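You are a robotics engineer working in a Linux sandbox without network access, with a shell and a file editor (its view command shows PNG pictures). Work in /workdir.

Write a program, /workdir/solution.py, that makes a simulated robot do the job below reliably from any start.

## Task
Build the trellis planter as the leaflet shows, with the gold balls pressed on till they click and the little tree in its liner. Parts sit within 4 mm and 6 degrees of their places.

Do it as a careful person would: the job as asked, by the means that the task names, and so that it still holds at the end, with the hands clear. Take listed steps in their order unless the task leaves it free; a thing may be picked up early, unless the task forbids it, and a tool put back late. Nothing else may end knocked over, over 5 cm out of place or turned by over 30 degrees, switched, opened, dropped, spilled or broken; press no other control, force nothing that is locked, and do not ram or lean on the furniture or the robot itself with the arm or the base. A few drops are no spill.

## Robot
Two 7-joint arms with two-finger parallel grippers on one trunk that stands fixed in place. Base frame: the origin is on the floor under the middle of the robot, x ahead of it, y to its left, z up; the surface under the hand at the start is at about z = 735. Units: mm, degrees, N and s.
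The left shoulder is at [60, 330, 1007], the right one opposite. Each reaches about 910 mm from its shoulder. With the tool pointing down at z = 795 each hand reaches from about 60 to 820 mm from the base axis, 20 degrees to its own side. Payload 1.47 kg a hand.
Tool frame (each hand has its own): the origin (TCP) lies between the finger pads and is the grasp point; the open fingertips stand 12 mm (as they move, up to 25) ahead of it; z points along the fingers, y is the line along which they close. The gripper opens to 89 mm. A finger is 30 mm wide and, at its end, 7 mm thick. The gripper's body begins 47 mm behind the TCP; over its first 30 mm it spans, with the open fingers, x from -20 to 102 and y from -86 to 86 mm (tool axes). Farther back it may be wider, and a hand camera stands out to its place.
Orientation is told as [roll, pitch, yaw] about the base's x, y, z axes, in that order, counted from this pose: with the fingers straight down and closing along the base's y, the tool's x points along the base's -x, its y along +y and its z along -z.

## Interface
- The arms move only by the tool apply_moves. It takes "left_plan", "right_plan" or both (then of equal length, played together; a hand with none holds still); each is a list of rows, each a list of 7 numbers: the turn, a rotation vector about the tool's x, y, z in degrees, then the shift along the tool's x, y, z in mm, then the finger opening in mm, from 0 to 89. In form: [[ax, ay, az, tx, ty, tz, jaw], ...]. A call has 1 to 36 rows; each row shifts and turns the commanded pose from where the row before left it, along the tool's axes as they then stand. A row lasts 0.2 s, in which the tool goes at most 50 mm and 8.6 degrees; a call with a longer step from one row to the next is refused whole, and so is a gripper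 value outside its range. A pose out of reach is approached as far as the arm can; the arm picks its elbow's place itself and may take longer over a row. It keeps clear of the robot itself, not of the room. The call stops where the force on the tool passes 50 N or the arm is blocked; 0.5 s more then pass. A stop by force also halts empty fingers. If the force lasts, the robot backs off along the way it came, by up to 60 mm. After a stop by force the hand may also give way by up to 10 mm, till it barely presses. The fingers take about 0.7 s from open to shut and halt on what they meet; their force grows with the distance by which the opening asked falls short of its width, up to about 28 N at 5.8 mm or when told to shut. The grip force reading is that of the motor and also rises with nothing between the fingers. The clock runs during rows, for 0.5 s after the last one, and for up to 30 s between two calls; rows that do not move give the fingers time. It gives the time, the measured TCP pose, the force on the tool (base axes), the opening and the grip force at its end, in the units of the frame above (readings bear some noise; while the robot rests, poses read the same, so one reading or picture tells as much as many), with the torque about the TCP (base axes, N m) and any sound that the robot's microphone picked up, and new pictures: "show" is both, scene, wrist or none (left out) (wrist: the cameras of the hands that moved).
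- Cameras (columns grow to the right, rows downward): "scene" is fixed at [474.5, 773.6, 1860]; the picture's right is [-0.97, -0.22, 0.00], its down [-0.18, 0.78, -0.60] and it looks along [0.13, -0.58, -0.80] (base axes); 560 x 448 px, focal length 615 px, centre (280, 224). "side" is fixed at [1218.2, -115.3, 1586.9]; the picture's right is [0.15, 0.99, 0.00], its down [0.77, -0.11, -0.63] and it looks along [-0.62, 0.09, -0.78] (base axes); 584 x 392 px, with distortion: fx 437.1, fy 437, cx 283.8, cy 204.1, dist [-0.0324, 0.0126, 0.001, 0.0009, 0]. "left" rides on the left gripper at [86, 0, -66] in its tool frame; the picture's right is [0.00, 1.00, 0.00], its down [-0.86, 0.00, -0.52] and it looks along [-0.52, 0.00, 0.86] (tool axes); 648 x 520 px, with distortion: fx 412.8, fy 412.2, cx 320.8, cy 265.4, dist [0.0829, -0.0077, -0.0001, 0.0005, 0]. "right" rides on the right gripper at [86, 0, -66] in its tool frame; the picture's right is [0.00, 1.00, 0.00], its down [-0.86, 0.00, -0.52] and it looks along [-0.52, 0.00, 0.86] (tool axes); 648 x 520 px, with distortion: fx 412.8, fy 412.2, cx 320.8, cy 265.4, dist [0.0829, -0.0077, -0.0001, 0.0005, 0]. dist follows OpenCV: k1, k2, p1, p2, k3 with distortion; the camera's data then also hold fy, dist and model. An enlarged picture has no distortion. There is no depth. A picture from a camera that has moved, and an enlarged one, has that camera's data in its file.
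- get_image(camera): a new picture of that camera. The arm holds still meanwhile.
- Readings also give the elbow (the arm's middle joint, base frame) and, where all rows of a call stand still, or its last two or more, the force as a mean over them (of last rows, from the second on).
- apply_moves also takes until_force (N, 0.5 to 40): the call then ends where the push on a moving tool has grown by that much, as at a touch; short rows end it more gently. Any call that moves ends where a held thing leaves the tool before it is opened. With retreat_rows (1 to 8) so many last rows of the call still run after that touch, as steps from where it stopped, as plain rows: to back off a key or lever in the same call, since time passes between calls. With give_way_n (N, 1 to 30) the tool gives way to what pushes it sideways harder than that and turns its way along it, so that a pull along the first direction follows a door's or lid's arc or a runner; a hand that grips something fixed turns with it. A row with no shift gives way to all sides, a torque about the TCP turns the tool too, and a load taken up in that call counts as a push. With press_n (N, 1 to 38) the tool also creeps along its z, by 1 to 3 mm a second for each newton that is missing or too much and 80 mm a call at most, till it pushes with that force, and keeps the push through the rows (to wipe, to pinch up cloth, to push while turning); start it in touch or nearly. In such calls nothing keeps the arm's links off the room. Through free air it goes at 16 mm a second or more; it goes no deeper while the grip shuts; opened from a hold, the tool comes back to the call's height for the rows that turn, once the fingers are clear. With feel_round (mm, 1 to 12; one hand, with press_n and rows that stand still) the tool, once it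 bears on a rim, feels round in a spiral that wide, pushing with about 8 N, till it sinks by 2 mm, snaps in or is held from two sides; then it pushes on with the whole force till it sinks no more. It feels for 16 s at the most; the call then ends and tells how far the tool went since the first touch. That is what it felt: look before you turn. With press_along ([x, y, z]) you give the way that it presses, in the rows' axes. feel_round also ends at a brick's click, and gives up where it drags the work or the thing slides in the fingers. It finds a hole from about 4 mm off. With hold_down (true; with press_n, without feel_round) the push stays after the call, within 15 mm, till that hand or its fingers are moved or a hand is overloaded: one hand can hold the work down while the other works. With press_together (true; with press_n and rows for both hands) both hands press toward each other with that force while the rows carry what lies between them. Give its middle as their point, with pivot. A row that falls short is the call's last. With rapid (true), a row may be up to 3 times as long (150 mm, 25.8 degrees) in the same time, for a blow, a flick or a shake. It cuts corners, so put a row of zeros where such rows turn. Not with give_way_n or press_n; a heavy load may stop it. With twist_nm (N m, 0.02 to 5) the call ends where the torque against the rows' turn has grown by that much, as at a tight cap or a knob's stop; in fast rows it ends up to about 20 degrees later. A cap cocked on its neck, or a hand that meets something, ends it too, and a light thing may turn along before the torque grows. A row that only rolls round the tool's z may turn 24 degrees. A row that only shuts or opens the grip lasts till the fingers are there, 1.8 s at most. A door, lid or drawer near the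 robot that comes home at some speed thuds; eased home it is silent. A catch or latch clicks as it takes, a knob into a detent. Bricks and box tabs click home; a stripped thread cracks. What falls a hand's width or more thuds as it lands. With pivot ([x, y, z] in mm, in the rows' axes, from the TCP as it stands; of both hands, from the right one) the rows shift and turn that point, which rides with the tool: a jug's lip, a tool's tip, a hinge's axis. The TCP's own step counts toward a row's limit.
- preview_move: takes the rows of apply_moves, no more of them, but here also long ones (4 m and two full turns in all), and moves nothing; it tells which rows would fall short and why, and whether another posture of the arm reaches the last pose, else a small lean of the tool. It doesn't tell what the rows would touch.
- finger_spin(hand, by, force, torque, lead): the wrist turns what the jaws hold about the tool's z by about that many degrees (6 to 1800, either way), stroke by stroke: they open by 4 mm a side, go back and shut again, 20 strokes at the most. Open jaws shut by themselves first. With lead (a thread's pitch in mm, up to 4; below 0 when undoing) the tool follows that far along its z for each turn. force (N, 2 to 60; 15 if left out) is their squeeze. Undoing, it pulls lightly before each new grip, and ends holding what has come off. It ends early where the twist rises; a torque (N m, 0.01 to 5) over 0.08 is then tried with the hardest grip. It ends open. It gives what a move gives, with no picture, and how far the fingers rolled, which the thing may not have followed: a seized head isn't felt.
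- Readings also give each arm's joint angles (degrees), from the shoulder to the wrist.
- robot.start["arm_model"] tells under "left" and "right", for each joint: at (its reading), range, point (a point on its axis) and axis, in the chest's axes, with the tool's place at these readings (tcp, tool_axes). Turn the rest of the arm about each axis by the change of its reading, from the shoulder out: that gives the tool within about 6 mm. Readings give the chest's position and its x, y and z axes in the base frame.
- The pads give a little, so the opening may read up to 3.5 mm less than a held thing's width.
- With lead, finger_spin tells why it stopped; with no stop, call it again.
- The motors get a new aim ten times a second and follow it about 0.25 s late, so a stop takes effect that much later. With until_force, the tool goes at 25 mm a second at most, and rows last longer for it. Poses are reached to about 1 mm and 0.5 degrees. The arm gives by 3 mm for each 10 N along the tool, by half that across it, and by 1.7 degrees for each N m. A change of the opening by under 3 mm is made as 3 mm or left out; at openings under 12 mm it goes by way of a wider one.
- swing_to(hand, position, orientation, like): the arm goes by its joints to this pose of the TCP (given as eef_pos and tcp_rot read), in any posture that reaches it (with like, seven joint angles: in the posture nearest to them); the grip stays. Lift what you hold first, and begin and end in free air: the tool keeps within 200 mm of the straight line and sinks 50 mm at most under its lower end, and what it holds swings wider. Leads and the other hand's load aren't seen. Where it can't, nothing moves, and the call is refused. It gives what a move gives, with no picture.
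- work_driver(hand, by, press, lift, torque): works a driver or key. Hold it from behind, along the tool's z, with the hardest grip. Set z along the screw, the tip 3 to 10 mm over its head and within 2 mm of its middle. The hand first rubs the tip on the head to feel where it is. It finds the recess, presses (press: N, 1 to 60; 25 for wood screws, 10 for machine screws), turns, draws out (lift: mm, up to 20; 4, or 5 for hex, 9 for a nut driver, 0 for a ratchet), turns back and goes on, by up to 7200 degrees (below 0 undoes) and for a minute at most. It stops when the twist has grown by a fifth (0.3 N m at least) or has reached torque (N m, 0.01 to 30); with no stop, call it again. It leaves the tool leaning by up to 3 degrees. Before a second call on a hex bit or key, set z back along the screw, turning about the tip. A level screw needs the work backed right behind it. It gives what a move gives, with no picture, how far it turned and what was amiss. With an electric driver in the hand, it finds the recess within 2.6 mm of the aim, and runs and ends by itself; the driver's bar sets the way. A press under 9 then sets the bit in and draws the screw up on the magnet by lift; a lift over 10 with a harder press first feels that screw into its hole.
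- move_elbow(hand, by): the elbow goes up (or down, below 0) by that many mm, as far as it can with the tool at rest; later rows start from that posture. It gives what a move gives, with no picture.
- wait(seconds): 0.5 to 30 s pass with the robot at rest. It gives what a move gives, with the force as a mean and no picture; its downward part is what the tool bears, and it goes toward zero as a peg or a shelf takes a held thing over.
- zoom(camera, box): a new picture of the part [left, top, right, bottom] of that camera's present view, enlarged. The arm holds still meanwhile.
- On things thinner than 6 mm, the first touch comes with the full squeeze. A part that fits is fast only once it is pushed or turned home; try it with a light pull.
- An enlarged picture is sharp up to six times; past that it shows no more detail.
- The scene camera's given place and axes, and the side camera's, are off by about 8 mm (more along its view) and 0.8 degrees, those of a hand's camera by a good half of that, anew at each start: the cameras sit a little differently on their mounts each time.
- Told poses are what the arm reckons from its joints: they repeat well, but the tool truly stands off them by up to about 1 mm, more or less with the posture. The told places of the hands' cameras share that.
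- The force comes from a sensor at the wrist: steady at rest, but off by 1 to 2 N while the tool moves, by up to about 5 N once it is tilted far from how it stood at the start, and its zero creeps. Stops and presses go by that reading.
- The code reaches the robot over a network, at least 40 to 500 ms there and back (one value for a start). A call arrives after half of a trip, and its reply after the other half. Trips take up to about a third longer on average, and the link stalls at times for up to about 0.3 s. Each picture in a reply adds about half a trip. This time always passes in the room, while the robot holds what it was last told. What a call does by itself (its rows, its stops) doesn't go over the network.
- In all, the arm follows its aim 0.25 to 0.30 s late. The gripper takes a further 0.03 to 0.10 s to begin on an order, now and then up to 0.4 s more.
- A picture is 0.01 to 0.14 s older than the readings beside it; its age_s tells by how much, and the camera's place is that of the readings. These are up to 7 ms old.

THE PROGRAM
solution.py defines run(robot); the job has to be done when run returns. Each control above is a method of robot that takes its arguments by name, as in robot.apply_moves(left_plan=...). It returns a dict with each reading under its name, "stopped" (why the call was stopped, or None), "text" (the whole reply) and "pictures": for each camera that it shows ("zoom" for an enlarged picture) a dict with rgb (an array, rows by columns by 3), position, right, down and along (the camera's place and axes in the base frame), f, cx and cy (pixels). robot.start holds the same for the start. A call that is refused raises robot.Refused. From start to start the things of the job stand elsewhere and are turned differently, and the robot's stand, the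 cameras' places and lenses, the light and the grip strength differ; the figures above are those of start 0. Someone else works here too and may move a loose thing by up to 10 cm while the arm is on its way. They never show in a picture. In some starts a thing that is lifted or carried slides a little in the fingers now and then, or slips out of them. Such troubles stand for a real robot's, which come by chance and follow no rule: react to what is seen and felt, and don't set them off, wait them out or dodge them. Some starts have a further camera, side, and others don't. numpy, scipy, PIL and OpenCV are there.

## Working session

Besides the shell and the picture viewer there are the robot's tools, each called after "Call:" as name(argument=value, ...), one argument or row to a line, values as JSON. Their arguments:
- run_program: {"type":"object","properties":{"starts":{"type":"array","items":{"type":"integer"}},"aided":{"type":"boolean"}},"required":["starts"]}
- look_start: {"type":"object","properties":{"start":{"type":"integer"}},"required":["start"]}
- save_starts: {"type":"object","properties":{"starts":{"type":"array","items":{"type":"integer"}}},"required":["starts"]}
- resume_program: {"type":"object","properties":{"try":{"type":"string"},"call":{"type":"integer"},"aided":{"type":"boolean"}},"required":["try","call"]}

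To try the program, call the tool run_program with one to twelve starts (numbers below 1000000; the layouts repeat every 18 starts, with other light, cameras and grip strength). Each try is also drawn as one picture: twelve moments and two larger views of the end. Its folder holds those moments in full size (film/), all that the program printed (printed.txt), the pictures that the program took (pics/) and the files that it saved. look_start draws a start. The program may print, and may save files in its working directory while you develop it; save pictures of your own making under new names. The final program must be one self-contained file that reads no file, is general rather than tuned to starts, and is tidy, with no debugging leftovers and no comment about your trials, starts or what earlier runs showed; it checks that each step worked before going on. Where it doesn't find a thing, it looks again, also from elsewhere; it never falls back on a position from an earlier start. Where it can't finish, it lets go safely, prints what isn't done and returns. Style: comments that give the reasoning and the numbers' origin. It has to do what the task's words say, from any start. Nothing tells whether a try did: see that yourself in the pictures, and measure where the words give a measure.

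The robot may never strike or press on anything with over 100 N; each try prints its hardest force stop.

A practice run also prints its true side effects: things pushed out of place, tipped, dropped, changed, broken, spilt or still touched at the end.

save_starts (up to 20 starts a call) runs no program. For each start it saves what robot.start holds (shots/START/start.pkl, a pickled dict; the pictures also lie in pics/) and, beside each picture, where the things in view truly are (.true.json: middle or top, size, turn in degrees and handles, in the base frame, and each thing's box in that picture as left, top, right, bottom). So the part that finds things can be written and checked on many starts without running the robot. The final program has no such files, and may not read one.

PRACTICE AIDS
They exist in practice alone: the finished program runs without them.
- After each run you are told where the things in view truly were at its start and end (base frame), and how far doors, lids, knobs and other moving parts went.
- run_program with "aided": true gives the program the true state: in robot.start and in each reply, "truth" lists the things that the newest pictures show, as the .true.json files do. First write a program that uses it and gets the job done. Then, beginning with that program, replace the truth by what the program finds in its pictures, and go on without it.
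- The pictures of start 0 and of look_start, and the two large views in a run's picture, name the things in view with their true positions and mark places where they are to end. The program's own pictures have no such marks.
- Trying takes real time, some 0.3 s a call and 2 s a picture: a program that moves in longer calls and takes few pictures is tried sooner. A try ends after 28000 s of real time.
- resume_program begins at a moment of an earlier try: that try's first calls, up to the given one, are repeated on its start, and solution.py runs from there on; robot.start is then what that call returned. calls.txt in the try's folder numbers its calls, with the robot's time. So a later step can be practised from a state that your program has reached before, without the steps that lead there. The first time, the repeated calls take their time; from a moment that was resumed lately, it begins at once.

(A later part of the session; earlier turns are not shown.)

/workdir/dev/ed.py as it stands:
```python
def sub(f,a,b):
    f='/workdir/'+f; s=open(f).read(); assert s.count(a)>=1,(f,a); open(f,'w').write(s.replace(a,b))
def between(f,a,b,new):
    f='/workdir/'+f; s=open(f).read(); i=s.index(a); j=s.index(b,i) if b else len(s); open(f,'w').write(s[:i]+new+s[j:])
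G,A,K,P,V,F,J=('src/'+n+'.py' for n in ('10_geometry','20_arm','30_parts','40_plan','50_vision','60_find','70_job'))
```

```bash
cd /workdir && cat dev/e93.py && cat dev/e95.py && cat dev/final.py && ls runs | tail -20
```

```text
from ed import *
sub(P,'''        self.failed = []        # grips, as tool poses, with which a move did not work
''','''        self.failed = []        # grips, as tool poses, with which a move did not work
        self.stops = []         # poses in which parts were put down since one was last built in
''')
sub(P,'''        free[0], merit[0] = free[0] and level and thing.fallen, np.inf
''','''        free[0], merit[0] = free[0] and level and thing.fallen, merit.max() + 1
        for T in self.stops:        # where it was put down like this before, that led nowhere
            if abs(T[2, 2] - rest[2, 2]) < 0.5:
                merit -= 100 * (np.linalg.norm(points - middle_of(thing.kind, T), axis=1) < 50 + reach)
''')
sub(J,'''            thing.pose, thing.seat = plan.goal, inverse(self.bench.base.pose) @ plan.goal
        else:
            thing.pose = self.bench.settled(thing.kind, match.pose)
''','''            thing.pose, thing.seat = plan.goal, inverse(self.bench.base.pose) @ plan.goal
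            self.bench.stops.clear()
        else:
            thing.pose = self.bench.settled(thing.kind, match.pose)
            self.bench.stops.append(thing.pose)
''')
from ed import *
sub(V,'def project(self, points, camera=None):','def project(self, points):')
sub(V,'inverse(self.pose if camera is None else camera)','inverse(self.pose)')
between(A,'''    @property
    def force(self)''','''    @property
    def width(self)''','')
import glob,re,ast
s=''.join(open(f).read() for f in sorted(glob.glob('/workdir/src/[0-9]*.py')))
s=re.sub(r'def (NOTE|DEBUG)\(\*a\): pass\n\n\n','',s)
s=re.sub(r'(?m)^ +(NOTE|DEBUG)\(.*\)\n','',s)
a=s.index('        ok = (match.quality > least'); b=s.index('            bench.add(kind, bench',a)
s=s[:a]+s[a:b].replace('ok = (','if (').replace('\n              ','\n                ').replace('\n        if ok:',':')+s[b:]
s=re.sub(r'\n{4,}','\n\n\n',s).rstrip()+'\n'
assert 'NOTE' not in s and 'DEBUG' not in s
ast.parse(s); open('/workdir/solution.py','w').write(s)
L=s.splitlines(); print(len(L),'lines; longest',max(map(len,L)),'; over 110:',sum(len(l)>110 for l in L))
for n in set(re.findall(r'(?m)^\s*(?:def|class) (\w+)',s)+re.findall(r'\b([A-Z][A-Z_]{2,})\b',s)):
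    if len(re.findall(r'\b'+n+r'\b',s))<2: print('unused',n)
019_start49
020_start49
021_start49
022_start49
023_start49
024_start49
025_start65
026_start72
026_start73
026_start74
026_start75
026_start76
026_start77
026_start78
026_start79
026_start80
026_start81
026_start82
026_start83
027_start81
```

```bash
cd /workdir && cp -r src src_e94 && cp src_v026/*.py src/ && cd dev && python3 e93.py && python3 - <<'E'
from ed import *
between(A,'''    @property
    def force(self)''','''    @property
    def width(self)''','')
E
cd .. && diff -r src src_v026; cat src/40_plan.py
```

```text
diff -r src/20_arm.py src_v026/20_arm.py
55a56,59
>     def force(self):
>         return np.array(self.reading("contact_force"), float)
> 
>     @property
diff -r src/40_plan.py src_v026/40_plan.py
18d17
<         self.stops = []         # poses in which parts were put down since one was last built in
84,87c83
<         free[0], merit[0] = free[0] and level and thing.fallen, merit.max() + 1
<         for T in self.stops:        # where it was put down like this before, that led nowhere
<             if abs(T[2, 2] - rest[2, 2]) < 0.5:
<                 merit -= 100 * (np.linalg.norm(points - middle_of(thing.kind, T), axis=1) < 50 + reach)
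---
>         free[0], merit[0] = free[0] and level and thing.fallen, np.inf
diff -r src/70_job.py src_v026/70_job.py
384d383
<             self.bench.stops.clear()
387d385
<             self.bench.stops.append(thing.pose)
# --------------------------------------------------------------------------
# Keeping clear of things
# --------------------------------------------------------------------------

SLIDE = 18.0        # how far a part may slide down in the fingers unnoticed
HOVER = SLIDE + 6   # a carried part is looked at this far above where it first touches


class Bench:
    """What is known to stand on the table, and how to move among it."""

    def __init__(self):
        self.things = []
        self.base = None
        self.table = 735.0      # as told; measured once the board is found
        self.front = 0.0        # the x at which the table begins, likewise
        self.failed = []        # grips, as tool poses, with which a move did not work
        self.stops = []         # poses in which parts were put down since one was last built in

    def add(self, kind, T):
        self.things.append(Thing(kind, T))
        return self.things[-1]

    def others(self, *skip):
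        return [thing for thing in self.things if thing not in skip]

    def support(self, point):
        """The height of the flat surface under a point."""
        flats = self.all("board") + self.all("base")
        return max([self.table] + [flat.position[2] for flat in flats
                                   if flat.distance([*point[:2], flat.position[2] - 1]) < 0])

    def settled(self, kind, T):
        """T, set onto its support if it is a ball's: that is too small for pictures to tell its height well."""
        lowest = min(T[:3, 3], middle_of(kind, T) - BALL_RADIUS * UP, key=lambda point: point[2])
        afloat = lowest[2] - self.support(lowest)
        return shifted(T, -afloat * UP) if kind == "ball" and abs(afloat) < 4.5 else T

    def occupied(self, kind, T, skip=None, overlap=5.5):
        """Whether the spheres of a part at this pose reach that far into the base or another part."""
        spheres = posed([T], part_spheres(kind))[0]
        return any((thing.distance(spheres[:, :3]) - spheres[:, 3]).min() < -overlap
                   for thing in self.others(skip) if thing.kind == "base" or thing.kind in SEATS)

    def doubled(self, kind, T):
        """Whether a part of this kind is known at this place already."""
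        return any(length(middle_of(kind, T) - middle_of(kind, thing.pose)) < 15 for thing in self.all(kind))

    def all(self, kind):
        return [thing for thing in self.things if thing.kind == kind]

    def loose(self, kind):
        return [thing for thing in self.all(kind) if thing.seat is None]

    def built(self):
        return [thing for thing in self.things if thing.seat is not None]

    def free_seats(self, kind):
        taken = [thing.seat[:3, 3] for thing in self.all(kind) if thing.seat is not None]
        return [seat for seat in SEATS[kind] if all(length(seat[:3, 3] - p) > 10 for p in taken)]

    def missing(self, kind):
        return (1 if kind == "base" else len(SEATS[kind])) - len(self.all(kind))

    @property
    def complete(self):
        return not any(map(self.missing, SEATS))

    def free_spots(self, thing, rest, most=4):
        """Poses for a thing that rests like this: where it is, then in roomy places on the board."""
        board, here = self.all("board")[0], middle_of(thing.kind, thing.pose)
        rest = shifted(rest, middle_of(thing.kind, rest) * [-1, -1, 0])
        spheres = posed([rest], part_spheres(thing.kind))[0]
        # The nearest strip is too close to the table's edge, and the farthest is hard to reach.
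        grid = itertools.product(range(-95, 70, 30), range(-300, 301, 30))
        points = np.vstack([[*here[:2], self.support(here)],
                            carry(board.pose, [(x, y, 0) for x, y in grid])])
        room = np.min([(other.distance(points[:, None] + spheres[:, :3]) - spheres[:, 3]).min(1)
                       for other in self.others(thing, board)], 0)
        merit = np.minimum(room, 50) - 0.1 * np.linalg.norm(points - here, axis=1)
        free = room > 12
        reach = (np.hypot(*spheres[:, :2].T) + spheres[:, 3]).max()
        level = len({self.support(point) for point in ring(here, reach, 12)}) == 1
        free[0], merit[0] = free[0] and level and thing.fallen, merit.max() + 1
        for T in self.stops:        # where it was put down like this before, that led nowhere
            if abs(T[2, 2] - rest[2, 2]) < 0.5:
                merit -= 100 * (np.linalg.norm(points - middle_of(thing.kind, T), axis=1) < 50 + reach)
        for _ in range(most):
            if free.any():
                spot = points[free][merit[free].argmax()]
                yield shifted(rest, spot)
                free &= np.linalg.norm(points - spot, axis=1) > 70

    def stopovers(self, thing):
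        """Places to put a thing down and take it anew, in groups ever farther from upright."""
        kind = thing.kind
        if kind == "panel":     # held by a corner, it turns by a quarter from one slot to the next
            racks = sorted(self.all("panel rack"), key=lambda rack: length(rack.position))
            poses = [[shifted(tumbled(kind, rack.pose, turn), UP * (PANEL_HALF - PANEL_TOP / 2) * (turn % 180 > 0))
                      for rack in racks for turn in turns] for turns in ([0], [90, 270], [180])]
            return [[Place(T, RACK_TOP, 180) for T in group if not self.occupied(kind, T, thing, 0)]
                    for group in poses]
        standing = [Place(T, 0, SAME_AFTER[kind]) for T in self.free_spots(thing, np.eye(4))
                    if kind != "post"]      # its foot is too small
        if kind not in LYING or not thing.fallen:
            return [standing]
        # It is laid down with the same side up, but pointing elsewhere; if need be, first just anyhow.
        roll = 90 - heading(thing.pose[2, :2])
        rest = LYING[kind] @ spin(roll - wrapped(roll, 90) if kind == "post" else roll)
        spots = [self.free_spots(thing, spin(yaw) @ rest) for yaw in (0, 180, 45, 135, 225, 315)]
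        laid = [T for choice in itertools.zip_longest(*spots) for T in choice if T is not None]
        return [standing] + [[Place(T, 0, 360, anyhow=anyhow) for T in laid] for anyhow in (False, True)]

    def gaps(self, spheres, skip=None):
        """How far each sphere is from the nearest thing; exact up to 20 mm."""
        middles, radii = spheres[..., :3], spheres[..., 3]
        nearest = middles[..., 2] - self.table
        for thing in self.others(skip):
            offsets = middles - thing.position
            near = np.einsum("...i,...i", offsets, offsets) < (EXTENT[thing.kind] + radii + 20) ** 2
            if near.any():
                nearest[near] = np.minimum(nearest[near], thing.distance(middles[near]))
        return nearest - radii

    def room(self, arm, poses, opening, skip=None):
        """The least gap round the hand at these poses. Fingers are known best: the rest counts 4 less."""
        fingers, hand = arm_spheres(arm, poses, opening)
        return min(self.gaps(fingers, skip).min(), self.gaps(hand, skip).min() - 4)

    def route(self, arm, goal, load=None):
        """Poses that lead to goal, rising only where something is in the way.

        load is the carried thing and its pose in the tool's frame. It is kept low, so that
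        it would not fall far. An empty hand crosses at the height of the higher end.
        """
        start = arm.tool

        def gap(path):
            spheres = list(arm_spheres(arm, path, max(arm.jaw, arm.width)))
            if load:
                part = posed([T @ load[1] for T in path], part_spheres(load[0].kind))
                spheres += [part, part - [0, 0, SLIDE, 0]]
            return self.gaps(np.concatenate(spheres, axis=1), load and load[0]).min(1)

        at_ends = gap([start, goal]) - 1

        def lack(path, least=-np.inf):
            """15 mm are wanted all along, except near the ends, where the work itself is closer."""
            away = [[length((T - end)[:2, 3]) + length(turn_between(T, end)) for end in (start, goal)]
                    for T in path]
            return np.minimum(15, (at_ends.clip(least, 8) + 0.2 * np.array(away)).min(1)) - gap(path)

        def raised(path, heights):
            return [arm.within_reach(shifted(T, UP * (z - T[2, 3]))) for T, z in zip(path, heights)]

        lowest = (min if load else max)(start[2, 3], goal[2, 3])
        if not self.complete:       # a part that was not found may stand anywhere
            lowest = max(lowest, self.table + (270 if load else 190))
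        best, best_lack = None, np.inf
        straight = [start] + arm.sweep(start, goal)
        for back in (0, 80, 160):       # what is too tall to get over is passed on the near side
            bow = back * np.sin(np.linspace(0, np.pi, len(straight)))
            track = np.array([shifted(T, (-b, 0, 0)) for T, b in zip(straight, bow)])
            heights = np.full(len(track), lowest)
            low = np.arange(len(track))
            while len(low) and heights[low[0]] < self.table + 520:
                low = low[lack(raised(track[low], heights[low]), 3) > 0]
                heights[low] += 15
            heights[[0, -1]] = np.maximum(heights[[0, -1]], [start[2, 3], goal[2, 3]])
            # Up once and down once, each a step ahead of need, since the lagging arm cuts corners.
            heights = ndimage.maximum_filter1d(np.minimum(
                np.maximum.accumulate(heights), np.maximum.accumulate(heights[::-1])[::-1]), 3)
            stations = raised(track, heights)
            stations = [start, stations[0], *stations, stations[-1], goal]
            path = [T for A, B in zip(stations, stations[1:]) for T in arm.sweep(A, B)]
            if lack(path).max() < best_lack:
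                best, best_lack = path, lack(path).max()
            if best_lack < 2:
                break
        if best_lack > 8:
            raise Trouble("no clear way for the arm")
        return best


def arm_spheres(arm, poses, opening):
    """For each tool pose: the fingers' spheres, and those of hand and forearm."""
    fingers, hand = (posed(poses, spheres) for spheres in hand_spheres(opening))
    forearms = [beads(*arm.posture(T)[3:], 55, 6) for T in poses]
    return fingers, np.concatenate([hand, forearms], axis=1)


class Place:
    """A pose for a part. It is lowered in from entry mm, and may be turned in steps of period."""

    def __init__(self, T, entry, period, is_seat=False, anyhow=False):
        self.pose, self.entry, self.period, self.is_seat = T, entry, period, is_seat
        self.anyhow = anyhow        # whether a makeshift grip will do to get the part here


def slant(T):
    """How far the fingers point away from straight down."""
    return np.degrees(np.arccos(min(max(-T[2, 2], -1), 1)))


class Plan:
    """Which arm takes which thing how, and to which place."""

    def __init__(self, arm, thing, grip, place):
        self.arm, self.thing, self.grip, self.place = arm, thing, grip, place
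        self.held = inverse(grip.pose)      # the part in the tool's frame
        self.way_in = self.way_out = self.goal = None
        self.in_grooves = thing.kind == "panel" and place.is_seat
        first, last = slant(self.pick), slant(place.pose @ grip.pose)
        self.cost = grip.cost + (first / 35) ** 2 + (last / 35) ** 2 if first < 66 and last < 86 else np.inf

    @property
    def pick(self):
        return self.thing.pose @ self.grip.nudge @ inverse(self.held)

    @property
    def gripped(self):
        """Whether the fingers stand as on the part. The pads give by 3.5 mm, and the crown is lumpy."""
        slack = 12 if self.grip.width > 40 else min(4, 0.7 * self.grip.width)
        return -slack < self.arm.width - self.grip.width < slack + 3

    @property
    def lifted(self):
        """The tool's pose once the part hangs free."""
        part = self.thing.pose @ self.grip.nudge
        before, after = posed([self.thing.pose, part], part_spheres(self.thing.kind))[..., 2].min(1)
        return shifted(self.pick, (30 + max(before - after, 0)) * (UP if self.thing.fallen else part[:3, 2]))


class Planner:
    """Weighs the ways to move parts, for the bench as it now stands."""

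    def __init__(self, bench, arms):
        self.bench, self.arms = bench, arms
        self.weighed = {}       # many plans share a tool pose

    def access(self, plan, T, opening, rise):
        """What it costs to work at T and up to rise above it, and the best way in or out.

        The way, straight up or back along the fingers, always lies in the plane of the pads.
        """
        arm, key = plan.arm, (plan.arm, plan.thing, opening, (T.round(2) + 0.0).tobytes())
        if key not in self.weighed:
            strain = max(arm.strain(T), arm.strain(shifted(T, UP * rise)))
            room, best = 0.5, None
            for way in (-T[:3, 2], unit(UP - T[2, 1] * T[:3, 1])):
                if strain < np.inf and room < 12:
                    poses = [shifted(T, UP * h) for h in np.linspace(0, rise, 2 + int(rise / 30))]
                    poses += [shifted(T, way * d) for d in (12, 25, 45, 70)]
                    here = min(self.bench.room(arm, poses, opening, plan.thing), 12)
                    if here > room:
                        room, best = here, way
                if plan.thing.kind in ("liner", "tree") or slant(T) < 2:    # these may overhang it
                    break
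            self.weighed[key] = (np.inf if best is None else strain + (12 - room) / 6), best
        return self.weighed[key]

    def choose_turn(self, plan):
        """Of the turns that the place allows, take the easiest. Returns its cost."""
        arm, place, grasp = plan.arm, plan.place, inverse(plan.held)
        # Round parts are counted from the grip, so that many plans share their tool poses.
        first = -heading((place.pose @ grasp)[:3, 1]) if place.period < 90 else 0
        least = np.inf
        for turn in range(0, 360, place.period):
            goal = turned(place.pose, UP * (first + turn), middle_of(plan.thing.kind, place.pose))
            cost, way = self.access(plan, goal @ grasp, plan.grip.release, place.entry + 10)
            if cost < least and plan.thing.fallen:      # the wrist must last through the righting
                between = arm.sweep(plan.lifted, shifted(goal @ grasp, UP * (place.entry + HOVER)))
                cost += min(max(arm.strain(arm.within_reach(T)) for T in between[::3]), 12) / 2
            if cost < least:
                least, plan.goal, plan.way_out = cost, goal, way
        return least

    def open_grips(self, thing):
        """The grips for which the hand has room where the thing is."""
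        key = thing, thing.pose.tobytes()
        if key not in self.weighed:
            grips = GRIPS[thing.kind](thing)
            hands = np.vstack([posed([thing.pose @ grip.nudge @ grip.pose], np.vstack(hand_spheres(grip.opening)))
                               for grip in grips])
            self.weighed[key] = list(itertools.compress(grips, self.bench.gaps(hands, thing).min(1) > 0.5))
        return self.weighed[key]

    def best_plan(self, thing, place):
        """The easiest way to bring a thing to a place, or None."""
        plans = [Plan(arm, thing, grip, place) for grip in self.open_grips(thing) for arm in self.arms
                 if grip.firm or place.anyhow]
        best, least = None, np.inf
        for plan in sorted(plans, key=lambda plan: plan.cost):
            if plan.cost < least:
                cost, plan.way_in = self.access(plan, plan.pick, plan.grip.opening, 20)
                plan.cost += cost + 3 * sum(
                    length((T - plan.pick)[:3, 3]) + length(turn_between(T, plan.pick)) < 15
                    for T in self.bench.failed)
            if plan.cost < least:
                plan.cost += plan.arm.strain(plan.lifted) / 2 + self.choose_turn(plan)
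            if plan.cost < least:
                best, least = plan, plan.cost
        return best

    def seat_plans(self, thing):
        """For each free seat, the plan that builds the thing in there, or None."""
        kind, base = thing.kind, self.bench.base
        # Fallen round parts are held by the very fingertips only, so they are first stood up.
        too_loose = kind in ("ball", "liner") and thing.fallen
        return [None if too_loose else
                self.best_plan(thing, Place(base.pose @ seat, ENTRY[kind], SAME_AFTER[kind], True))
                for seat in self.bench.free_seats(kind)]

    def stopover(self, thing, groups=3):
        """A plan that puts a thing where new grips or the other hand get it to a seat; or None."""
        for nearer, places in enumerate(self.bench.stopovers(thing)[:groups]):
            for plan in filter(None, (self.best_plan(thing, place) for place in places)):
                before, thing.pose = thing.pose, plan.goal
                leads_on = any(self.seat_plans(thing)) or self.stopover(thing, nearer)
                thing.pose = before
                if leads_on:
                    return plan
        return None

    def supposing(self, gone, added=()):
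        """A planner for the bench as it would be after a change."""
        bench = copy.copy(self.bench)
        bench.things = self.bench.others(*gone) + list(added)
        return Planner(bench, self.arms)

    def can_take(self, thing):
        return any(self.seat_plans(thing)) or self.stopover(thing)

    def making_room(self, thing):
        """A plan that puts a neighbour aside so that the thing can be taken; or None."""
        for other in sum(map(self.bench.loose, ("ball", "liner", "tree")), []):
            if other is not thing and other.distance(thing.position) < 200 and self.supposing([other]).can_take(thing):
                for plan in filter(None, (self.best_plan(other, place) for place in self.bench.stopovers(other)[0])):
                    if self.supposing([other], [Thing(other.kind, plan.goal)]).can_take(thing):
                        return plan
        return None

    def next_plan(self, kind):
        """The next move for a kind of part: to a free seat, else to a stopover, else to make room."""
        things = self.bench.loose(kind)
        now = [self.seat_plans(thing) for thing in things]
        later = [plans if all(plans) or len(things) == 1 else self.supposing(things).seat_plans(thing)
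                 for thing, plans in zip(things, now)]
        # Parts are paired with seats as a whole, so that none is left with a seat it can't reach,
        # not even once its fellows are out of the way.
        costs = [[a.cost if a else b.cost + 2 if b else 99 for a, b in zip(*rows)] for rows in zip(now, later)]
        plans = [now[i][j] for i, j in zip(*optimize.linear_sum_assignment(costs))]
        if not any(plans):
            plans = sum(now, [])
        if not any(plans):
            plans = [self.stopover(thing) for thing in things]
        if not any(plans):
            plans = [self.making_room(thing) for thing in things]
        if not any(plans):
            raise Trouble(f"neither hand can take a {kind} from where it is")
        return min(filter(None, plans), key=lambda plan: plan.cost)

    def pressing_pose(self, ball):
        """The arm, and its pose, that best sets the shut fingertips flat on top of a ball."""
        options = []
        for arm, yaw, tilt in itertools.product(self.arms, range(0, 360, 15), range(-12, 13, 4)):
            T = tool_pose(middle_of("ball", ball.pose), yaw, tilt) @ pose((0, 0, -BALL_RADIUS - fingertip(0)))
            detour = length((T - arm.tool)[:3, 3]) / 300 + length(turn_between(T, arm.tool)) / 300
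            options.append((arm.strain(shifted(T, 12 * UP)) + (tilt / 6) ** 2 + detour, arm, T))
        cost, arm, T = min(options, key=lambda option: option[0])
        if cost == np.inf:
            raise Trouble("neither hand reaches the top of a ball")
        return arm, T
```

```bash
cd /workdir && cat dev/t29.py; cat runs/026_start82/printed.txt | head -40; cat dev/t34.py
```

```text
"""Monte Carlo: a ball lies anywhere"""
from t7 import *
import io,contextlib
def case(n):
    rng=np.random.default_rng(n); b=layout(n%18); y0=b.base.position[1]
    for k in('post','panel','rim'):
        for t,s in zip(b.all(k),SEATS[k]): t.pose=b.base.pose@s; t.seat=s
    balls=b.all('ball'); order=rng.permutation(4)
    for t,i in zip(balls[1:],order): t.seat=SEATS['ball'][i]; t.pose=b.base.pose@t.seat
    t=balls[0]; gap=rng.uniform(0,8)
    def ok(p,yaw):
        T=pose((*p,b.support([*p,0])),(0,0,yaw))@LYING['ball']
        s=posed([T],np.array([[0,0,21,12],[0,0,5,6.5]]))[0]
        return T if min((x.distance(s[:,:3])-s[:,3]).min() for x in b.others(t) if x.kind!='board' or T[2,3]<748)>gap else None
    while True:
        p=np.array([rng.uniform(505,800),y0+rng.uniform(-60,430)]); yaw=rng.uniform(0,360); T=ok(p,yaw)
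        if T is not None and abs(p-b.base.position[:2]).max()>74: break
    a=rng.uniform(0,6.3)
    for _ in range(60):
        p=p+np.array([np.cos(a),np.sin(a)]); U=ok(p,yaw)
        if U is None or p[0]<500 or abs(U[2,3]-T[2,3])>1: break
        T=U
    t.pose=T; return b,t
if __name__=='__main__':
  for n in map(int,sys.argv[1:]):
    b,t=case(n); t0=time.time(); m=middle_of('ball',t.pose)-b.base.position*[0,1,0]; h=heading(t.pose[:3,2])
    o=io.StringIO()
    with contextlib.redirect_stdout(o): dry(b,list(mkarms().values()),['ball'])
    print(n,'OK  ' if not b.loose('ball') else 'FAIL',m,'%.0f'%h,o.getvalue()[:130],'cpu %.0f'%(time.time()-t0),flush=True)
Looking again, as the part slipped out of the fingers.
Stopping, as the work on the ball makes no headway.
Not done: 1 x ball not built in, 1 x liner not built in, 1 x tree not built in.
from t33 import *
def score(d,cal):
    k=load(sorted(glob.glob(f'/workdir/runs/{d}/*stock.pkl'))[0]); b=layout(int(d.split('start')[1])%18)
    def put(k):
        if cal:
            for h,a in k['arms'].items(): a.camera,a.offsets,a.bias=cal[h]
    put(k); E=[];Q=[]
    for t in b.things:
        if t.kind in('post','rim','ball','liner') and not t.fallen:
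            m=locate(k['views'],t.kind,t.pose,b.others(t,*b.all('board'),*b.all('pegs'))); Q.append(m.quality); E.append(middle_of(t.kind,m.pose)-middle_of(t.kind,t.pose))
    P=[]
    for f in sorted(glob.glob(f'/workdir/runs/{d}/*_pre_*.pkl')):
        if not any(x in f for x in('post','rim','ball')): continue
        k=load(f); put(k); t=min(b.all(k['kind']),key=lambda t:length(t.position-k['pose'][:3,3]))
        if length(t.position-k['pose'][:3,3])>8 or t.fallen: continue
        m=Match(k['views'],t.kind,t.pose,k['others'],pose(t.position)).scan((6,6,0,0,0,0),1.5).refine((3,3,.2,.2,.2,5)); P.append((m.pose-t.pose)[:2,3])
    E,P=np.array(E),np.array(P)
    return 'stock q %.2f min %.2f err %.1f max %.1f | close %.1f max %.1f'%(np.mean(Q),min(Q),np.linalg.norm(E,axis=1).mean(),np.linalg.norm(E,axis=1).max(),np.linalg.norm(P,axis=1).mean(),np.linalg.norm(P,axis=1).max())
from t7 import layout
for d in sys.argv[1:]:
    g=pose((615,y0(int(d.split('start')[1])),767)); R={}
    for h in('left','right'):
        a,vs=views_of(d,h); J=joints(d,h)
        for v in vs:
            a.readings[h+'_joint angles']=min(J,key=lambda j:length(j[0]-v.told[:3,3]))[1]; a.readings[h+'_eef_pos']=v.told[:3,3]; v.levers=a.levers
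        R[h]=a,calibrate(a,vs,g)[:3,3]
    mid=(R['left'][1]+R['right'][1])/2; cal={h:(a.camera,a.offsets,mid-p) for h,(a,p) in R.items()}
    print(d,'OLD',score(d,None),' NEW',score(d,cal),'base',mid-g[:3,3],'gap',R['left'][1]-R['right'][1],flush=True)
```

```bash
cd /workdir && ls runs/026_start82 | head -20; cat dev/t7.py; ls runs/026_start82/*.pkl 2>/dev/null | tail -10
```

```text
calls.txt
film
film.png
pics
printed.txt
solution.py
"""planner-only dry run on the true layouts"""
from off import *
NAMES={'grooved post':('post',68),'trellis panel':('panel',49),'planter rim':('rim',4.0),'zinc liner':('liner',60),'silk box tree':('tree',108),'ball finial':('ball',16)}
def layout(n):
    th={}
    for f in glob.glob(f'/workdir/shots/{n}/pics/*.true.json'):
        for t in json.load(open(f))['things']: th[(t['name'],tuple(t['centre']))]=t
    b=Bench()
    for t in th.values():
        if t['name'] in NAMES:
            k,h=NAMES[t['name']]; T=pose(t['centre'],(0,0,t['yaw']))@pose(turn=(t['tilt'],0,0))@pose((0,0,-h)); x=b.add(k,T)
            if k in('post','panel','rim'): b.add(k+' rack',T if k=='panel' else pose(x.position))
    y0=b.all('rim')[0].position[1]; b.base=b.add('base',pose((615,y0,767))); b.add('board',pose((695,y0,745))); b.add('pegs',pose((695,y0,745)))
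    return b
def setpose(a,T):
    a.readings[a.name+'_eef_pos']=T[:3,3]; a.readings[a.name+'_tcp_rot']=Rotation.from_matrix((T@FINGERS_DOWN)[:3,:3]).as_euler('xyz',degrees=True)
def dry(b,arms,kinds=SEATS):
    for a in arms:
        off=np.array([-300,400*a.side,330]); a.rest=camera_at(b.base.position+off,heading(-off),-35); setpose(a,a.rest)
    for kind in kinds:
        k=0
        while b.free_seats(kind) and b.loose(kind) and k<7:
            k+=1
            try:
                p=Planner(b,arms).next_plan(kind); a=p.arm; a.jaw=a.readings[a.name+'_width']=p.grip.opening
                print(kind[:2]+('*' if p.thing.fallen else '')+('' if p.place.is_seat else '>spot%s'%p.goal[:2,3]),a.name[0],'%d/%d %.1f'%(angle(-p.pick[:3,2],UP),slant(p.goal@p.grip.pose),p.cost)+' d%.0f'%p.grip.depth*p.thing.fallen+('n%.0f'%length(turn_between(p.grip.nudge,np.eye(4))))*(length(p.grip.nudge[:3,3])>0),end='; ')
                r=b.route(a,a.within_reach(shifted(p.pick,p.way_in*70))); setpose(a,p.lifted)
                T=p.goal@p.grip.pose; r+=b.route(a,shifted(T,UP*(p.place.entry+HOVER)),(p.thing,p.held)); setpose(a,a.within_reach(shifted(T,p.way_out*70)))
                bad=[a.posture(T)[:3] for T in r if not 12<a.posture(T)[1]<128 or abs(a.posture(T)[2])>165]
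                if bad: print('[ROUTE',np.array(bad[len(bad)//2]),']',end='')
            except Trouble as e: print('TROUBLE',e,end=''); return
            p.thing.pose=p.goal
            if p.place.is_seat: p.thing.seat=inverse(b.base.pose)@p.goal
if __name__=='__main__':
  for n in sys.argv[1:]:
    t=time.time(); print(n,end=': '); b=layout(int(n)%18); rng=np.random.default_rng(int(n)); arms=list(mkarms().values())
    if int(n)>17:
        for x in b.things:
            if x.kind in('ball','liner','tree'): x.pose=shifted(x.pose,rng.normal(0,.7,3))
        for a in arms: a.shoulder=a.shoulder+rng.normal(0,2.5,3)
    dry(b,arms); print('cpu %.0f'%(time.time()-t),flush=True)
```

```bash
cd /workdir && cat src/70_job.py
```

```text
# --------------------------------------------------------------------------
# The job
# --------------------------------------------------------------------------

STANDOFF = 70.0     # the hand looks at a part, and leaves it, from this far
# Where to aim next if a part lands beside its hole, in units of the hole's play.
SEARCH = [(0, 0), (0, 0), (1, 0), (-1, 0), (0, 1), (0, -1), (1, 1), (-1, -1), (1, -1), (-1, 1)]
PLAY = {"post": 1.0, "panel": 1.5, "rim": 2.0, "ball": 1.5, "liner": 3.0, "tree": 2.5}
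SHIFTS = (0, 90, -60)   # the table is looked over from other places each time
MISHAPS = 6             # so many are made good in one step of the leaflet


def in_place(kind, T, goal):
    """Within the task's 4 mm and 6 degrees, less what the cameras may be off."""
    return (length(middle_of(kind, T) - middle_of(kind, goal)) < 3.2 + (kind == "ball")
            and angle(T[:3, 2], goal[:3, 2]) < 5)


class Builder:
    def __init__(self, robot):
        readings = dict(robot.start)
        self.robot = robot
        self.arms = [Arm(robot, name, readings) for name in ("left", "right")]
        self.bench = Bench()
        self.carrying = None        # the plan whose part is in a hand
        self.shifts = itertools.cycle(SHIFTS)

    @property
    def planner(self):
        return Planner(self.bench, self.arms)

    # ---- Getting to know the table

    def overview(self, arm, shift):
        """Pictures of this arm's half of the table, from above the tallest part."""
        arm.jaw, views = WIDE_OPEN, []
        arm.get_ready()
        for x, y in ((500, 450), (500, 270), (500, 90), (770, 90), (770, 270), (770, 450)):
            x, y = x + shift * np.sign(670 - x) / 2, (y + shift) * arm.side
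            goal = arm.within_reach(camera_at((x, y, 1180), 180, 31 + (670 - x) / 8))
            arm.travel(arm.sweep(arm.tool, goal))
            views.append(arm.look())
        arm.travel(arm.sweep(arm.tool, arm.rest))
        return views

    def views_of_base(self, arm):
        """Pictures of the base with the hand turned and tilted, which tell the camera's mount."""
        views = []
        for turn, tilt, away in ((0, 45, 350), (90, 0, 360), (90, 31, 325), (160, 15, 325)):
            goal = camera_at(self.bench.base.position, 180 - arm.side * turn, tilt)
            goal = arm.within_reach(shifted(goal, -away * (goal @ CAMERA)[:3, 2]))
            arm.travel(arm.sweep(arm.tool, goal))
            views.append(arm.look())
        arm.travel(arm.sweep(arm.tool, arm.rest))
        return views

    def prepare(self):
        """Find the base, calibrate both cameras on it, then find all parts."""
        bench = self.bench
        for arm in self.arms:
            arm.get_ready()
        for shift in itertools.islice(self.shifts, len(SHIFTS)):
            halves = [self.overview(arm, shift) for arm in self.arms]
            # Till they are calibrated the two cameras disagree, so each searches alone.
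            accept(bench, [match for half in halves for match in
                           resting_fits(bench, half, "base", bench.table + BOARD_THICK)], 0.55)
            if bench.all("base"):
                break
        else:
            raise Trouble("the base is nowhere to be seen")
        base = bench.base = bench.all("base")[0]
        seen = []
        for arm, half in zip(self.arms, halves):
            # At rest, a hand watches the planter from the side and out of the other's way.
            offset = np.array([-300, 400 * arm.side, 330])
            arm.rest = camera_at(base.position + offset, heading(-offset), -35)
            seen.append(calibrate(arm, half + self.views_of_base(arm), base.pose))
        base.pose = shifted(turned(seen[0], turn_between(*seen) / 2, seen[0][:3, 3]),
                            (seen[1] - seen[0])[:3, 3] / 2)
        for arm, T in zip(self.arms, seen):
            arm.bias = base.position - T[:3, 3]

        views = halves[0] + halves[1]
        board = Match(views, "board", pose(base.position - BASE_THICK * UP), [base])
        board.scan((120, 120, 0, 0, 0, 0), 4).refine((5, 5, 0, 0, 0, 2))
        bench.add("board", board.pose)
        bench.add("pegs", board.pose)
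        bench.table = board.pose[2, 3] - BOARD_THICK
        bench.front = board.pose[0, 3] - BOARD_HALF[0] - 35
        take_stock(bench, views)
        if not bench.complete:
            self.survey("post")
        for kind in ("post", "panel", "rim"):       # these parts start out in their racks
            for thing in bench.all(kind):
                bench.add(f"{kind} rack", levelled(thing.pose) if kind == "panel" else pose(thing.position))

    def follow_base(self, views):
        """Check where the base is. If it was moved, what is built on it went along."""
        bench, base = self.bench, self.bench.base
        rough = candidates(Bench(), views, "base", base.position[2] - BASE_THICK, *RESTS["base"][0])
        for T in itertools.chain([base.pose], itertools.islice(rough, 3)):
            turn = wrapped(heading(T[:3, 0]) - heading(base.pose[:3, 0]), 90)
            guess = shifted(base.pose @ spin(turn), (T - base.pose)[:3, 3])
            built = [Thing(thing.kind, guess @ thing.seat) for thing in bench.built()]
            match = Match(views, "base", guess, built).scan((8, 8, 0, 0, 0, 6), 2)
            if match.refine((5, 5, 0, 0, 0, 3)).quality > 0.62:
                NOTE("base", match.quality, match.change)
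                # A smaller change is within the error of these views.
                if np.abs(carry(match.pose - base.pose, [(x, y, 0) for x, y in CORNERS])).max() > 1.5:
                    base.pose = match.pose
                    for thing in bench.built():
                        thing.pose = base.pose @ thing.seat
                return True
        return False

    def survey(self, kind):
        """Look the table over till every part is found. One of this kind may have landed in a seat."""
        bench = self.bench
        bench.things = bench.others(*(thing for other in SEATS for thing in bench.loose(other)))
        base_seen = False
        for shift in itertools.islice(self.shifts, len(SHIFTS)):
            views = [view for arm in self.arms for view in self.overview(arm, shift)]
            base_seen = base_seen or self.follow_base(views)
            for seat in bench.free_seats(kind) if base_seen else ():
                goal = bench.base.pose @ seat
                match = locate(views, kind, goal, bench.others())
                DEBUG("seat " + kind, match.quality > 0.6, match.quality, match.pose)
                if match.quality > 0.6 and bench.missing(kind) and not bench.doubled(kind, match.pose):
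                    bench.add(kind, match.pose).seat = seat if in_place(kind, match.pose, goal) else None
            take_stock(bench, views)
            if base_seen and bench.complete:
                break
        if not base_seen:
            raise Trouble("the base is not to be seen standing on the table")

    # ---- Looking at the work

    def park(self, arm):
        if not arm.rests:
            arm.travel(self.bench.route(arm, arm.rest))
        if arm.jaw < WIDE_OPEN:
            arm.set_jaw(WIDE_OPEN)

    def make_way(self, arm):
        """Bring the other arm to its rest, and return it."""
        other = next(other for other in self.arms if other is not arm)
        self.park(other)
        return other

    def begin(self, arm):
        """Give this arm the table to itself, and a posture in which it reaches all of it."""
        self.make_way(arm)
        if arm.wound_up and not arm.rests:
            arm.follow(self.bench.route(arm, arm.ready))
        if arm.wound_up or arm.rests:
            arm.get_ready()

    def check_neighbours(self, plan, view):
        """Parts are carried low, so nothing near their way may have been moved."""
        bench = self.bench
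        views = [view, self.make_way(plan.arm).look()]
        views[1].mind(plan.arm)
        way = np.linspace(plan.thing.position, plan.goal[:3, 3], 10)
        for thing in bench.others(plan.thing, *bench.built()):
            if thing.kind in SEATS and thing.distance(way).min() < 200:
                matches = [Match([view], thing.kind, thing.pose, bench.others(thing))
                           .scan((6, 6, 0, 0, 0, 0), 2).refine((3, 3, 3, 0, 0, 3), (3, 2)) for view in views]
                NOTE("near", thing, matches)
                if max([match.quality for match in matches if match.count > 50], default=1) < 0.33:
                    raise Trouble(f"a {thing.kind} has been moved")

    def both_views(self, arm, thing, T):
        """What the working hand and the resting hand see of the thing at T."""
        bench, base, watcher = self.bench, self.bench.base, self.make_way(arm)
        points = np.vstack([carry(T, part_spheres(thing.kind)[:, :3]),
                            carry(base.pose, [(x, y, 0) for x, y in CORNERS])])
        around = np.vstack([points + step for step in 35 * np.vstack([np.eye(3), -np.eye(3)])])
        views = [arm.look(), watcher.look(around)]
        views[1].mind(arm)
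        # An arm's small errors count where it watches from half a metre away, or fits a part
        # into the base itself. Such pictures are lined up on the base.
        screens = bench.others(base, thing) + [Thing(thing.kind, T)]
        for view in views if thing.kind in ("post", "panel") else views[1:]:
            match = Match([view], "base", base.pose, screens)
            match.scan((5, 5, 0, 0, 0, 0), 1).refine((3, 3, 1.5, 0, 0, 0.3))
            NOTE("watch", match, view)
            if match.quality > 0.5 and match.count > 20:
                view.told = base.pose @ inverse(match.pose) @ view.told
            elif match.quality < 0.35 and match.count > 45:
                raise Trouble("the base is no longer where it was")
        return views

    def gauge(self, plan):
        """Measure how the part sits in the hand. Returns the correction, in mm plus degrees."""
        arm, kind = plan.arm, plan.thing.kind
        self.check_grip(plan)
        views = self.both_views(arm, plan.thing, arm.tool @ plan.held)
        guess = arm.tool @ plan.held
        # With y along the closing line: between flat pads a part slides in x and, mostly, in z,
        # and turns about y. Only a ball can roll about x as well. The pads tell how a slim post
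        # is turned about z better than the pictures do.
        frame = pose(carry(guess, plan.grip.point), (0, 0, heading(arm.tool[:3, 1]) - 90))
        usual = (4.5, 1.5, 30, 0, 4, 0), (1.5, 1.5, 1.5, 1, 2, 1)
        wide = (((6, 0, 18, 24, 24, 0), (3, 1, 3, 6, 6, 1)) if kind == "ball"
                else ((12, 0, 30, 0, 45, 0), 3))
        matches = []
        for span, step in (usual, wide):
            match = Match(views, kind, guess, self.bench.others(plan.thing), frame)
            matches.append(match.scan(span, step).refine((3, 2, 8, 3, 4, 2 * (kind != "post"))))
            NOTE("gauge", match, views)
            if match.quality > 0.58:
                break
        match = max(matches, key=lambda match: match.quality - 0.002 * length(match.change))
        if match.quality < 0.4:
            raise Trouble(f"the {kind} is not to be seen in the hand")
        plan.held = inverse(arm.tool) @ match.pose
        return length((match.pose - guess)[:3, 3]) + angle(match.pose[:3, 2], guess[:3, 2])

    def check_grip(self, plan):
        if not plan.gripped:
            raise Slipped(f"the fingers read {plan.arm.width} mm, which is no {plan.thing.kind}")

    # ---- Handling a part

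    def take(self, plan):
        """Look at the part from close by, grip it and lift it."""
        arm, thing, bench = plan.arm, plan.thing, self.bench
        self.begin(arm)
        arm.jaw = plan.grip.opening
        arm.travel(bench.route(arm, arm.within_reach(shifted(plan.pick, plan.way_in * STANDOFF))))
        view = arm.look()
        match = Match([view], thing.kind, thing.pose, bench.others(thing),
                      pose(carry(thing.pose, plan.grip.point)))
        match.scan((6, 6, 0, 0, 0, 0), 1.5).refine((3, 3, 0.2, 0.2, 0.2, 5))
        NOTE("pre", match, [view])
        if match.quality < 0.42:
            raise Trouble(f"the {thing.kind} is no longer where it was")
        thing.pose = match.pose
        self.check_neighbours(plan, view)
        arm.travel([shifted(plan.pick, plan.way_in * 48)])
        if thing.kind == "rim" and plan.grip.nudge[:3, 3].any():
            self.slide_over(plan)
        arm.go(plan.pick, step=5, until_force=6)
        if length((plan.pick - arm.tool)[:3, 3]) > 3:
            raise Trouble(f"the fingers met something on their way to the {thing.kind}")
        arm.set_jaw(0)
        if not (thing.kind == "panel" and thing.fallen):    # that one lies askew till it is lifted
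            self.check_grip(plan)
        self.carrying = plan
        arm.travel([plan.lifted], step=6)
        self.check_grip(plan)

    def slide_over(self, plan):
        """Pinch the rim with the very fingertips, and slide it till they can get past its rack."""
        arm = plan.arm
        lowest = carry(plan.pick, [(x, 0, fingertip(plan.grip.width)) for x in (-15, 15)])[:, 2].min()
        up = UP * (plan.thing.position[2] + 2.5 - lowest)
        pinch = shifted(plan.thing.pose @ plan.grip.pose, up)
        arm.follow([shifted(pinch, 15 * plan.way_in), pinch], step=5, until_force=6)
        arm.set_jaw(0)
        self.check_grip(plan)
        arm.go(shifted(plan.pick, up), step=3)
        arm.set_jaw(plan.grip.opening)

    def above(self, plan, height, aside=(0, 0), turn=(0, 0, 0)):
        """The tool's pose with the part this far above its goal."""
        level = pose(plan.goal[:3, 3], (0, 0, heading(plan.goal[:3, 1]) - 90))
        return level @ pose((*aside, height), turn) @ inverse(level) @ plan.goal @ inverse(plan.held)

    def gap(self, plan):
        """How far the part still is above its goal."""
        return (plan.arm.tool @ plan.held - plan.goal)[2, 3]

    def line_up(self, plan):
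        """Bring the part over its goal, till the pictures show it where it is thought to be."""
        arm, entry = plan.arm, plan.place.entry
        for _ in range(3):
            if arm.strain(self.above(plan, entry)) == np.inf:       # it has turned in the hand
                self.planner.choose_turn(plan)
            hover = arm.within_reach(self.above(plan, entry + HOVER))
            arm.travel(self.bench.route(arm, hover, (plan.thing, plan.held)))
            if self.gauge(plan) < 5:
                return

    def enter(self, plan, aside):
        """Lower the part gently into the mouth of its seat. Tells whether it went in."""
        arm, mouth = plan.arm, plan.place.entry
        if plan.in_grooves:
            # The grooves leave 1 mm a side. Tipped by 4 degrees, one corner dips in well inside
            # its groove and is slid home; that leaves all the play to the other corner.
            path = [self.above(plan, mouth + height, aside + (x, 0), (0, tip, 0))
                    for x, height, tip in ((-2, 12, 4), (-2, 7, 4), (-2, 0.5, 4), (1.3, 0, 4),
                                           (1.3, -7, 4), (0, -14, 0))]
        else:
            path = [self.above(plan, mouth + height, aside) for height in (8, 3, -7)]
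        # Two short steps down, each mending the last one's miss, take up the joints' slack.
        for T in path[:2]:
            arm.go(T, step=4, until_force=4)
        arm.follow(path[2:], step=1.2, until_force=4)
        return self.gap(plan) < mouth - (10 if plan.in_grooves else 5)

    def lower(self, plan):
        """Lower the part till it bears. Tells whether that is at its goal."""
        arm = plan.arm
        for force in (4, 9):        # the second is for a part that only rubs
            if self.gap(plan) > 12:
                arm.go(self.above(plan, 7), step=5, until_force=force + 1)
            if self.gap(plan) < 12:
                arm.go(self.above(plan, -6), step=1.5, until_force=force)
            # A ball first rests on its catch, 2 mm up.
            if self.gap(plan) < 2.5 + 2 * (plan.thing.kind == "ball"):
                break
        # Below its goal it has met nothing. A panel that binds near its end slides on once it is free.
        return -4.5 < self.gap(plan) < (30 if plan.in_grooves else 6)

    def insert(self, plan):
        arm, kind, entry = plan.arm, plan.thing.kind, plan.place.entry
        for step in SEARCH:
            self.line_up(plan)
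            entered = not entry or self.enter(plan, PLAY[kind] * np.array(step))
            NOTE("entered", entered, self.gap(plan))
            if entered and self.lower(plan):
                NOTE("lowered", True, self.gap(plan))
                return
            arm.go(shifted(arm.tool, UP * (entry + HOVER - self.gap(plan))), step=6)
        raise Trouble(f"the {kind} does not go in")

    def press_home(self, ball):
        """Press a ball down with the shut fingertips. In a grip it would slide at about 20 N."""
        arm, top = self.planner.pressing_pose(ball)
        self.begin(arm)
        arm.set_jaw(0)
        arm.travel(self.bench.route(arm, shifted(top, 12 * UP)))
        for force in (25, 36):      # push fits take up to 24 N
            arm.heard = ""
            # The arm gives 1 mm for each newton, so the aim lies well below the ball's top.
            arm.go(shifted(top, -1.5 * force * UP), step=2, until_force=force)
            NOTE("press", arm.heard, (arm.tool - top)[:3, 3])
            ball.clicked = "snap" in arm.heard or "click" in arm.heard
            arm.travel([shifted(top, 12 * UP)], step=6)
            if ball.clicked:
                return
        # It may have clicked earlier. On its catch it would stand 2 mm proud.
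        match = self.sighting(arm, ball, self.bench.base.pose @ ball.seat)
        ball.clicked = match.quality > 0.4 and match.change[2] < 1.2
        if not ball.clicked:
            raise Trouble("a ball does not click")

    def let_go(self, plan):
        arm, self.carrying = plan.arm, None
        arm.set_jaw(plan.grip.release)
        arm.travel([shifted(arm.tool, plan.way_out * 40),
                    arm.within_reach(shifted(arm.tool, plan.way_out * STANDOFF))], step=12)

    def sighting(self, arm, thing, T):
        """The fit, in both hands' pictures, of a thing that should be at T."""
        views = self.both_views(arm, thing, T)
        frame = shifted(T, middle_of(thing.kind, T) - T[:3, 3])
        match = Match(views, thing.kind, T, self.bench.others(thing), frame)
        along = 0 if thing.kind == "panel" else 3       # its grooves hide its ends, and hold them
        match.scan((along, 3, 6, 0, 0, 0), 1.5).refine((along, 3, 3, 1, 1, 3))
        NOTE("inspect", match, views)
        return match

    def move(self, plan):
        """Bring a part to its goal, and check in the pictures that it stays there."""
        NOTE("plan", plan, None)
        thing = plan.thing
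        self.bench.failed.append(plan.pick)     # till it has worked
        self.take(plan)
        self.insert(plan)
        self.bench.failed.pop()
        self.let_go(plan)
        if plan.place.is_seat:
            match = self.sighting(plan.arm, thing, plan.goal)
        else:       # it may lean or roll a little
            views = self.both_views(plan.arm, thing, plan.goal)
            match = locate(views, thing.kind, plan.goal, self.bench.others(thing))
            NOTE("inspect", match, views)
        if match.quality < 0.4 or plan.place.is_seat and not in_place(thing.kind, match.pose, plan.goal):
            raise Trouble(f"the {thing.kind} is not where it was put")
        if plan.place.is_seat:
            thing.pose, thing.seat = plan.goal, inverse(self.bench.base.pose) @ plan.goal
            self.bench.stops.clear()
        else:
            thing.pose = self.bench.settled(thing.kind, match.pose)
            self.bench.stops.append(thing.pose)

    # ---- The whole

    def put_back(self, plan):
        """Lower the carried part to where it was taken from."""
        arm = plan.arm
        over = arm.within_reach(shifted(plan.lifted, UP * HOVER))
        arm.follow(self.bench.route(arm, over, (plan.thing, plan.held)))
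        arm.follow([plan.lifted, plan.pick], step=3, until_force=5)

    def shed(self, plan):
        """Let out a ball that has ridden up behind the pads: slowly, and low over a roomy spot."""
        arm, bench, openings = plan.arm, self.bench, range(22, 47, 4)
        # The pads face the table's edge, so that the ball can only roll out along it.
        spots = (tool_pose(T[:3, 3] + UP * (fingertip(openings[0]) + 3), yaw)
                 for T in bench.free_spots(plan.thing, np.eye(4), 20) for yaw in (90, 270))
        spot = next((T for T in spots if arm.strain(shifted(T, UP * 2 * HOVER)) + arm.strain(T) < np.inf
                     and bench.room(arm, [T], openings[-1], plan.thing) > 1), plan.pick)
        arm.follow(bench.route(arm, shifted(spot, UP * 2 * HOVER), (plan.thing, plan.held)))
        arm.go(spot, step=3, until_force=5)
        for opening in openings:
            arm.set_jaw(opening)

    def clear_hands(self):
        """Put down what is held, and draw both hands out to their rest."""
        plan, self.carrying = self.carrying, None
        if plan:
            with contextlib.suppress(Slipped):
                plan.arm.set_jaw(0)
                if plan.arm.width > 1:      # something still keeps the fingers apart
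                    (self.shed if plan.thing.kind == "ball" and not plan.gripped else self.put_back)(plan)
        for arm in self.arms:
            if not arm.rests:
                if arm.jaw == 0:
                    arm.set_jaw(min(max(arm.width, 3) + 10, WIDE_OPEN))
                arm.go(arm.within_reach(arm.tool @ pose((0, 0, -40))), step=12)
            self.park(arm)

    def unpressed(self):
        return [ball for ball in self.bench.all("ball") if ball.seat is not None and not ball.clicked]

    def advance(self, kind):
        """Do the next thing that this step of the leaflet needs."""
        if self.unpressed():
            self.press_home(self.unpressed()[0])
        else:
            self.move(self.planner.next_plan(kind))

    def fit_all(self, kind):
        """One step of the leaflet. After a mishap the table is looked over anew."""
        bench, mishaps, upset = self.bench, 0, False
        for moves in itertools.count():
            if not upset and not self.unpressed():
                if not bench.free_seats(kind):
                    return
                if not bench.loose(kind):
                    raise Trouble(f"no loose {kind} is to be seen from anywhere")
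            if moves > 3 * len(SEATS[kind]) + 5 * mishaps:      # stopover, seat and press for each
                raise Trouble(f"the work on the {kind} makes no headway")
            try:
                if upset:
                    self.clear_hands()
                    self.survey(kind)
                else:
                    self.advance(kind)
                upset = False
            except Trouble as trouble:
                NOTE("trouble", trouble, None)
                mishaps, upset = mishaps + 1, True
                if mishaps > MISHAPS:
                    raise
                print(f"Looking again, as {trouble}.")

    def left_to_do(self):
        left = [f"{len(self.bench.free_seats(kind))} x {kind} not built in"
                for kind in SEATS if self.bench.free_seats(kind)]
        return left + ["a ball not pressed home"] * len(self.unpressed())


def NOTE(*a): pass


def run(robot):
    builder = Builder(robot)
    try:
        builder.prepare()
        for kind in SEATS:
            builder.fit_all(kind)
    except (Trouble, robot.Refused) as trouble:
        print(f"Stopping, as {trouble}.")
    try:
        builder.clear_hands()
    except (Trouble, robot.Refused) as trouble:
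        print(f"The hands are not back at rest, as {trouble}.")
    left = builder.left_to_do()
    print(f"Not done: {', '.join(left)}." if left else "The planter is built.")
```

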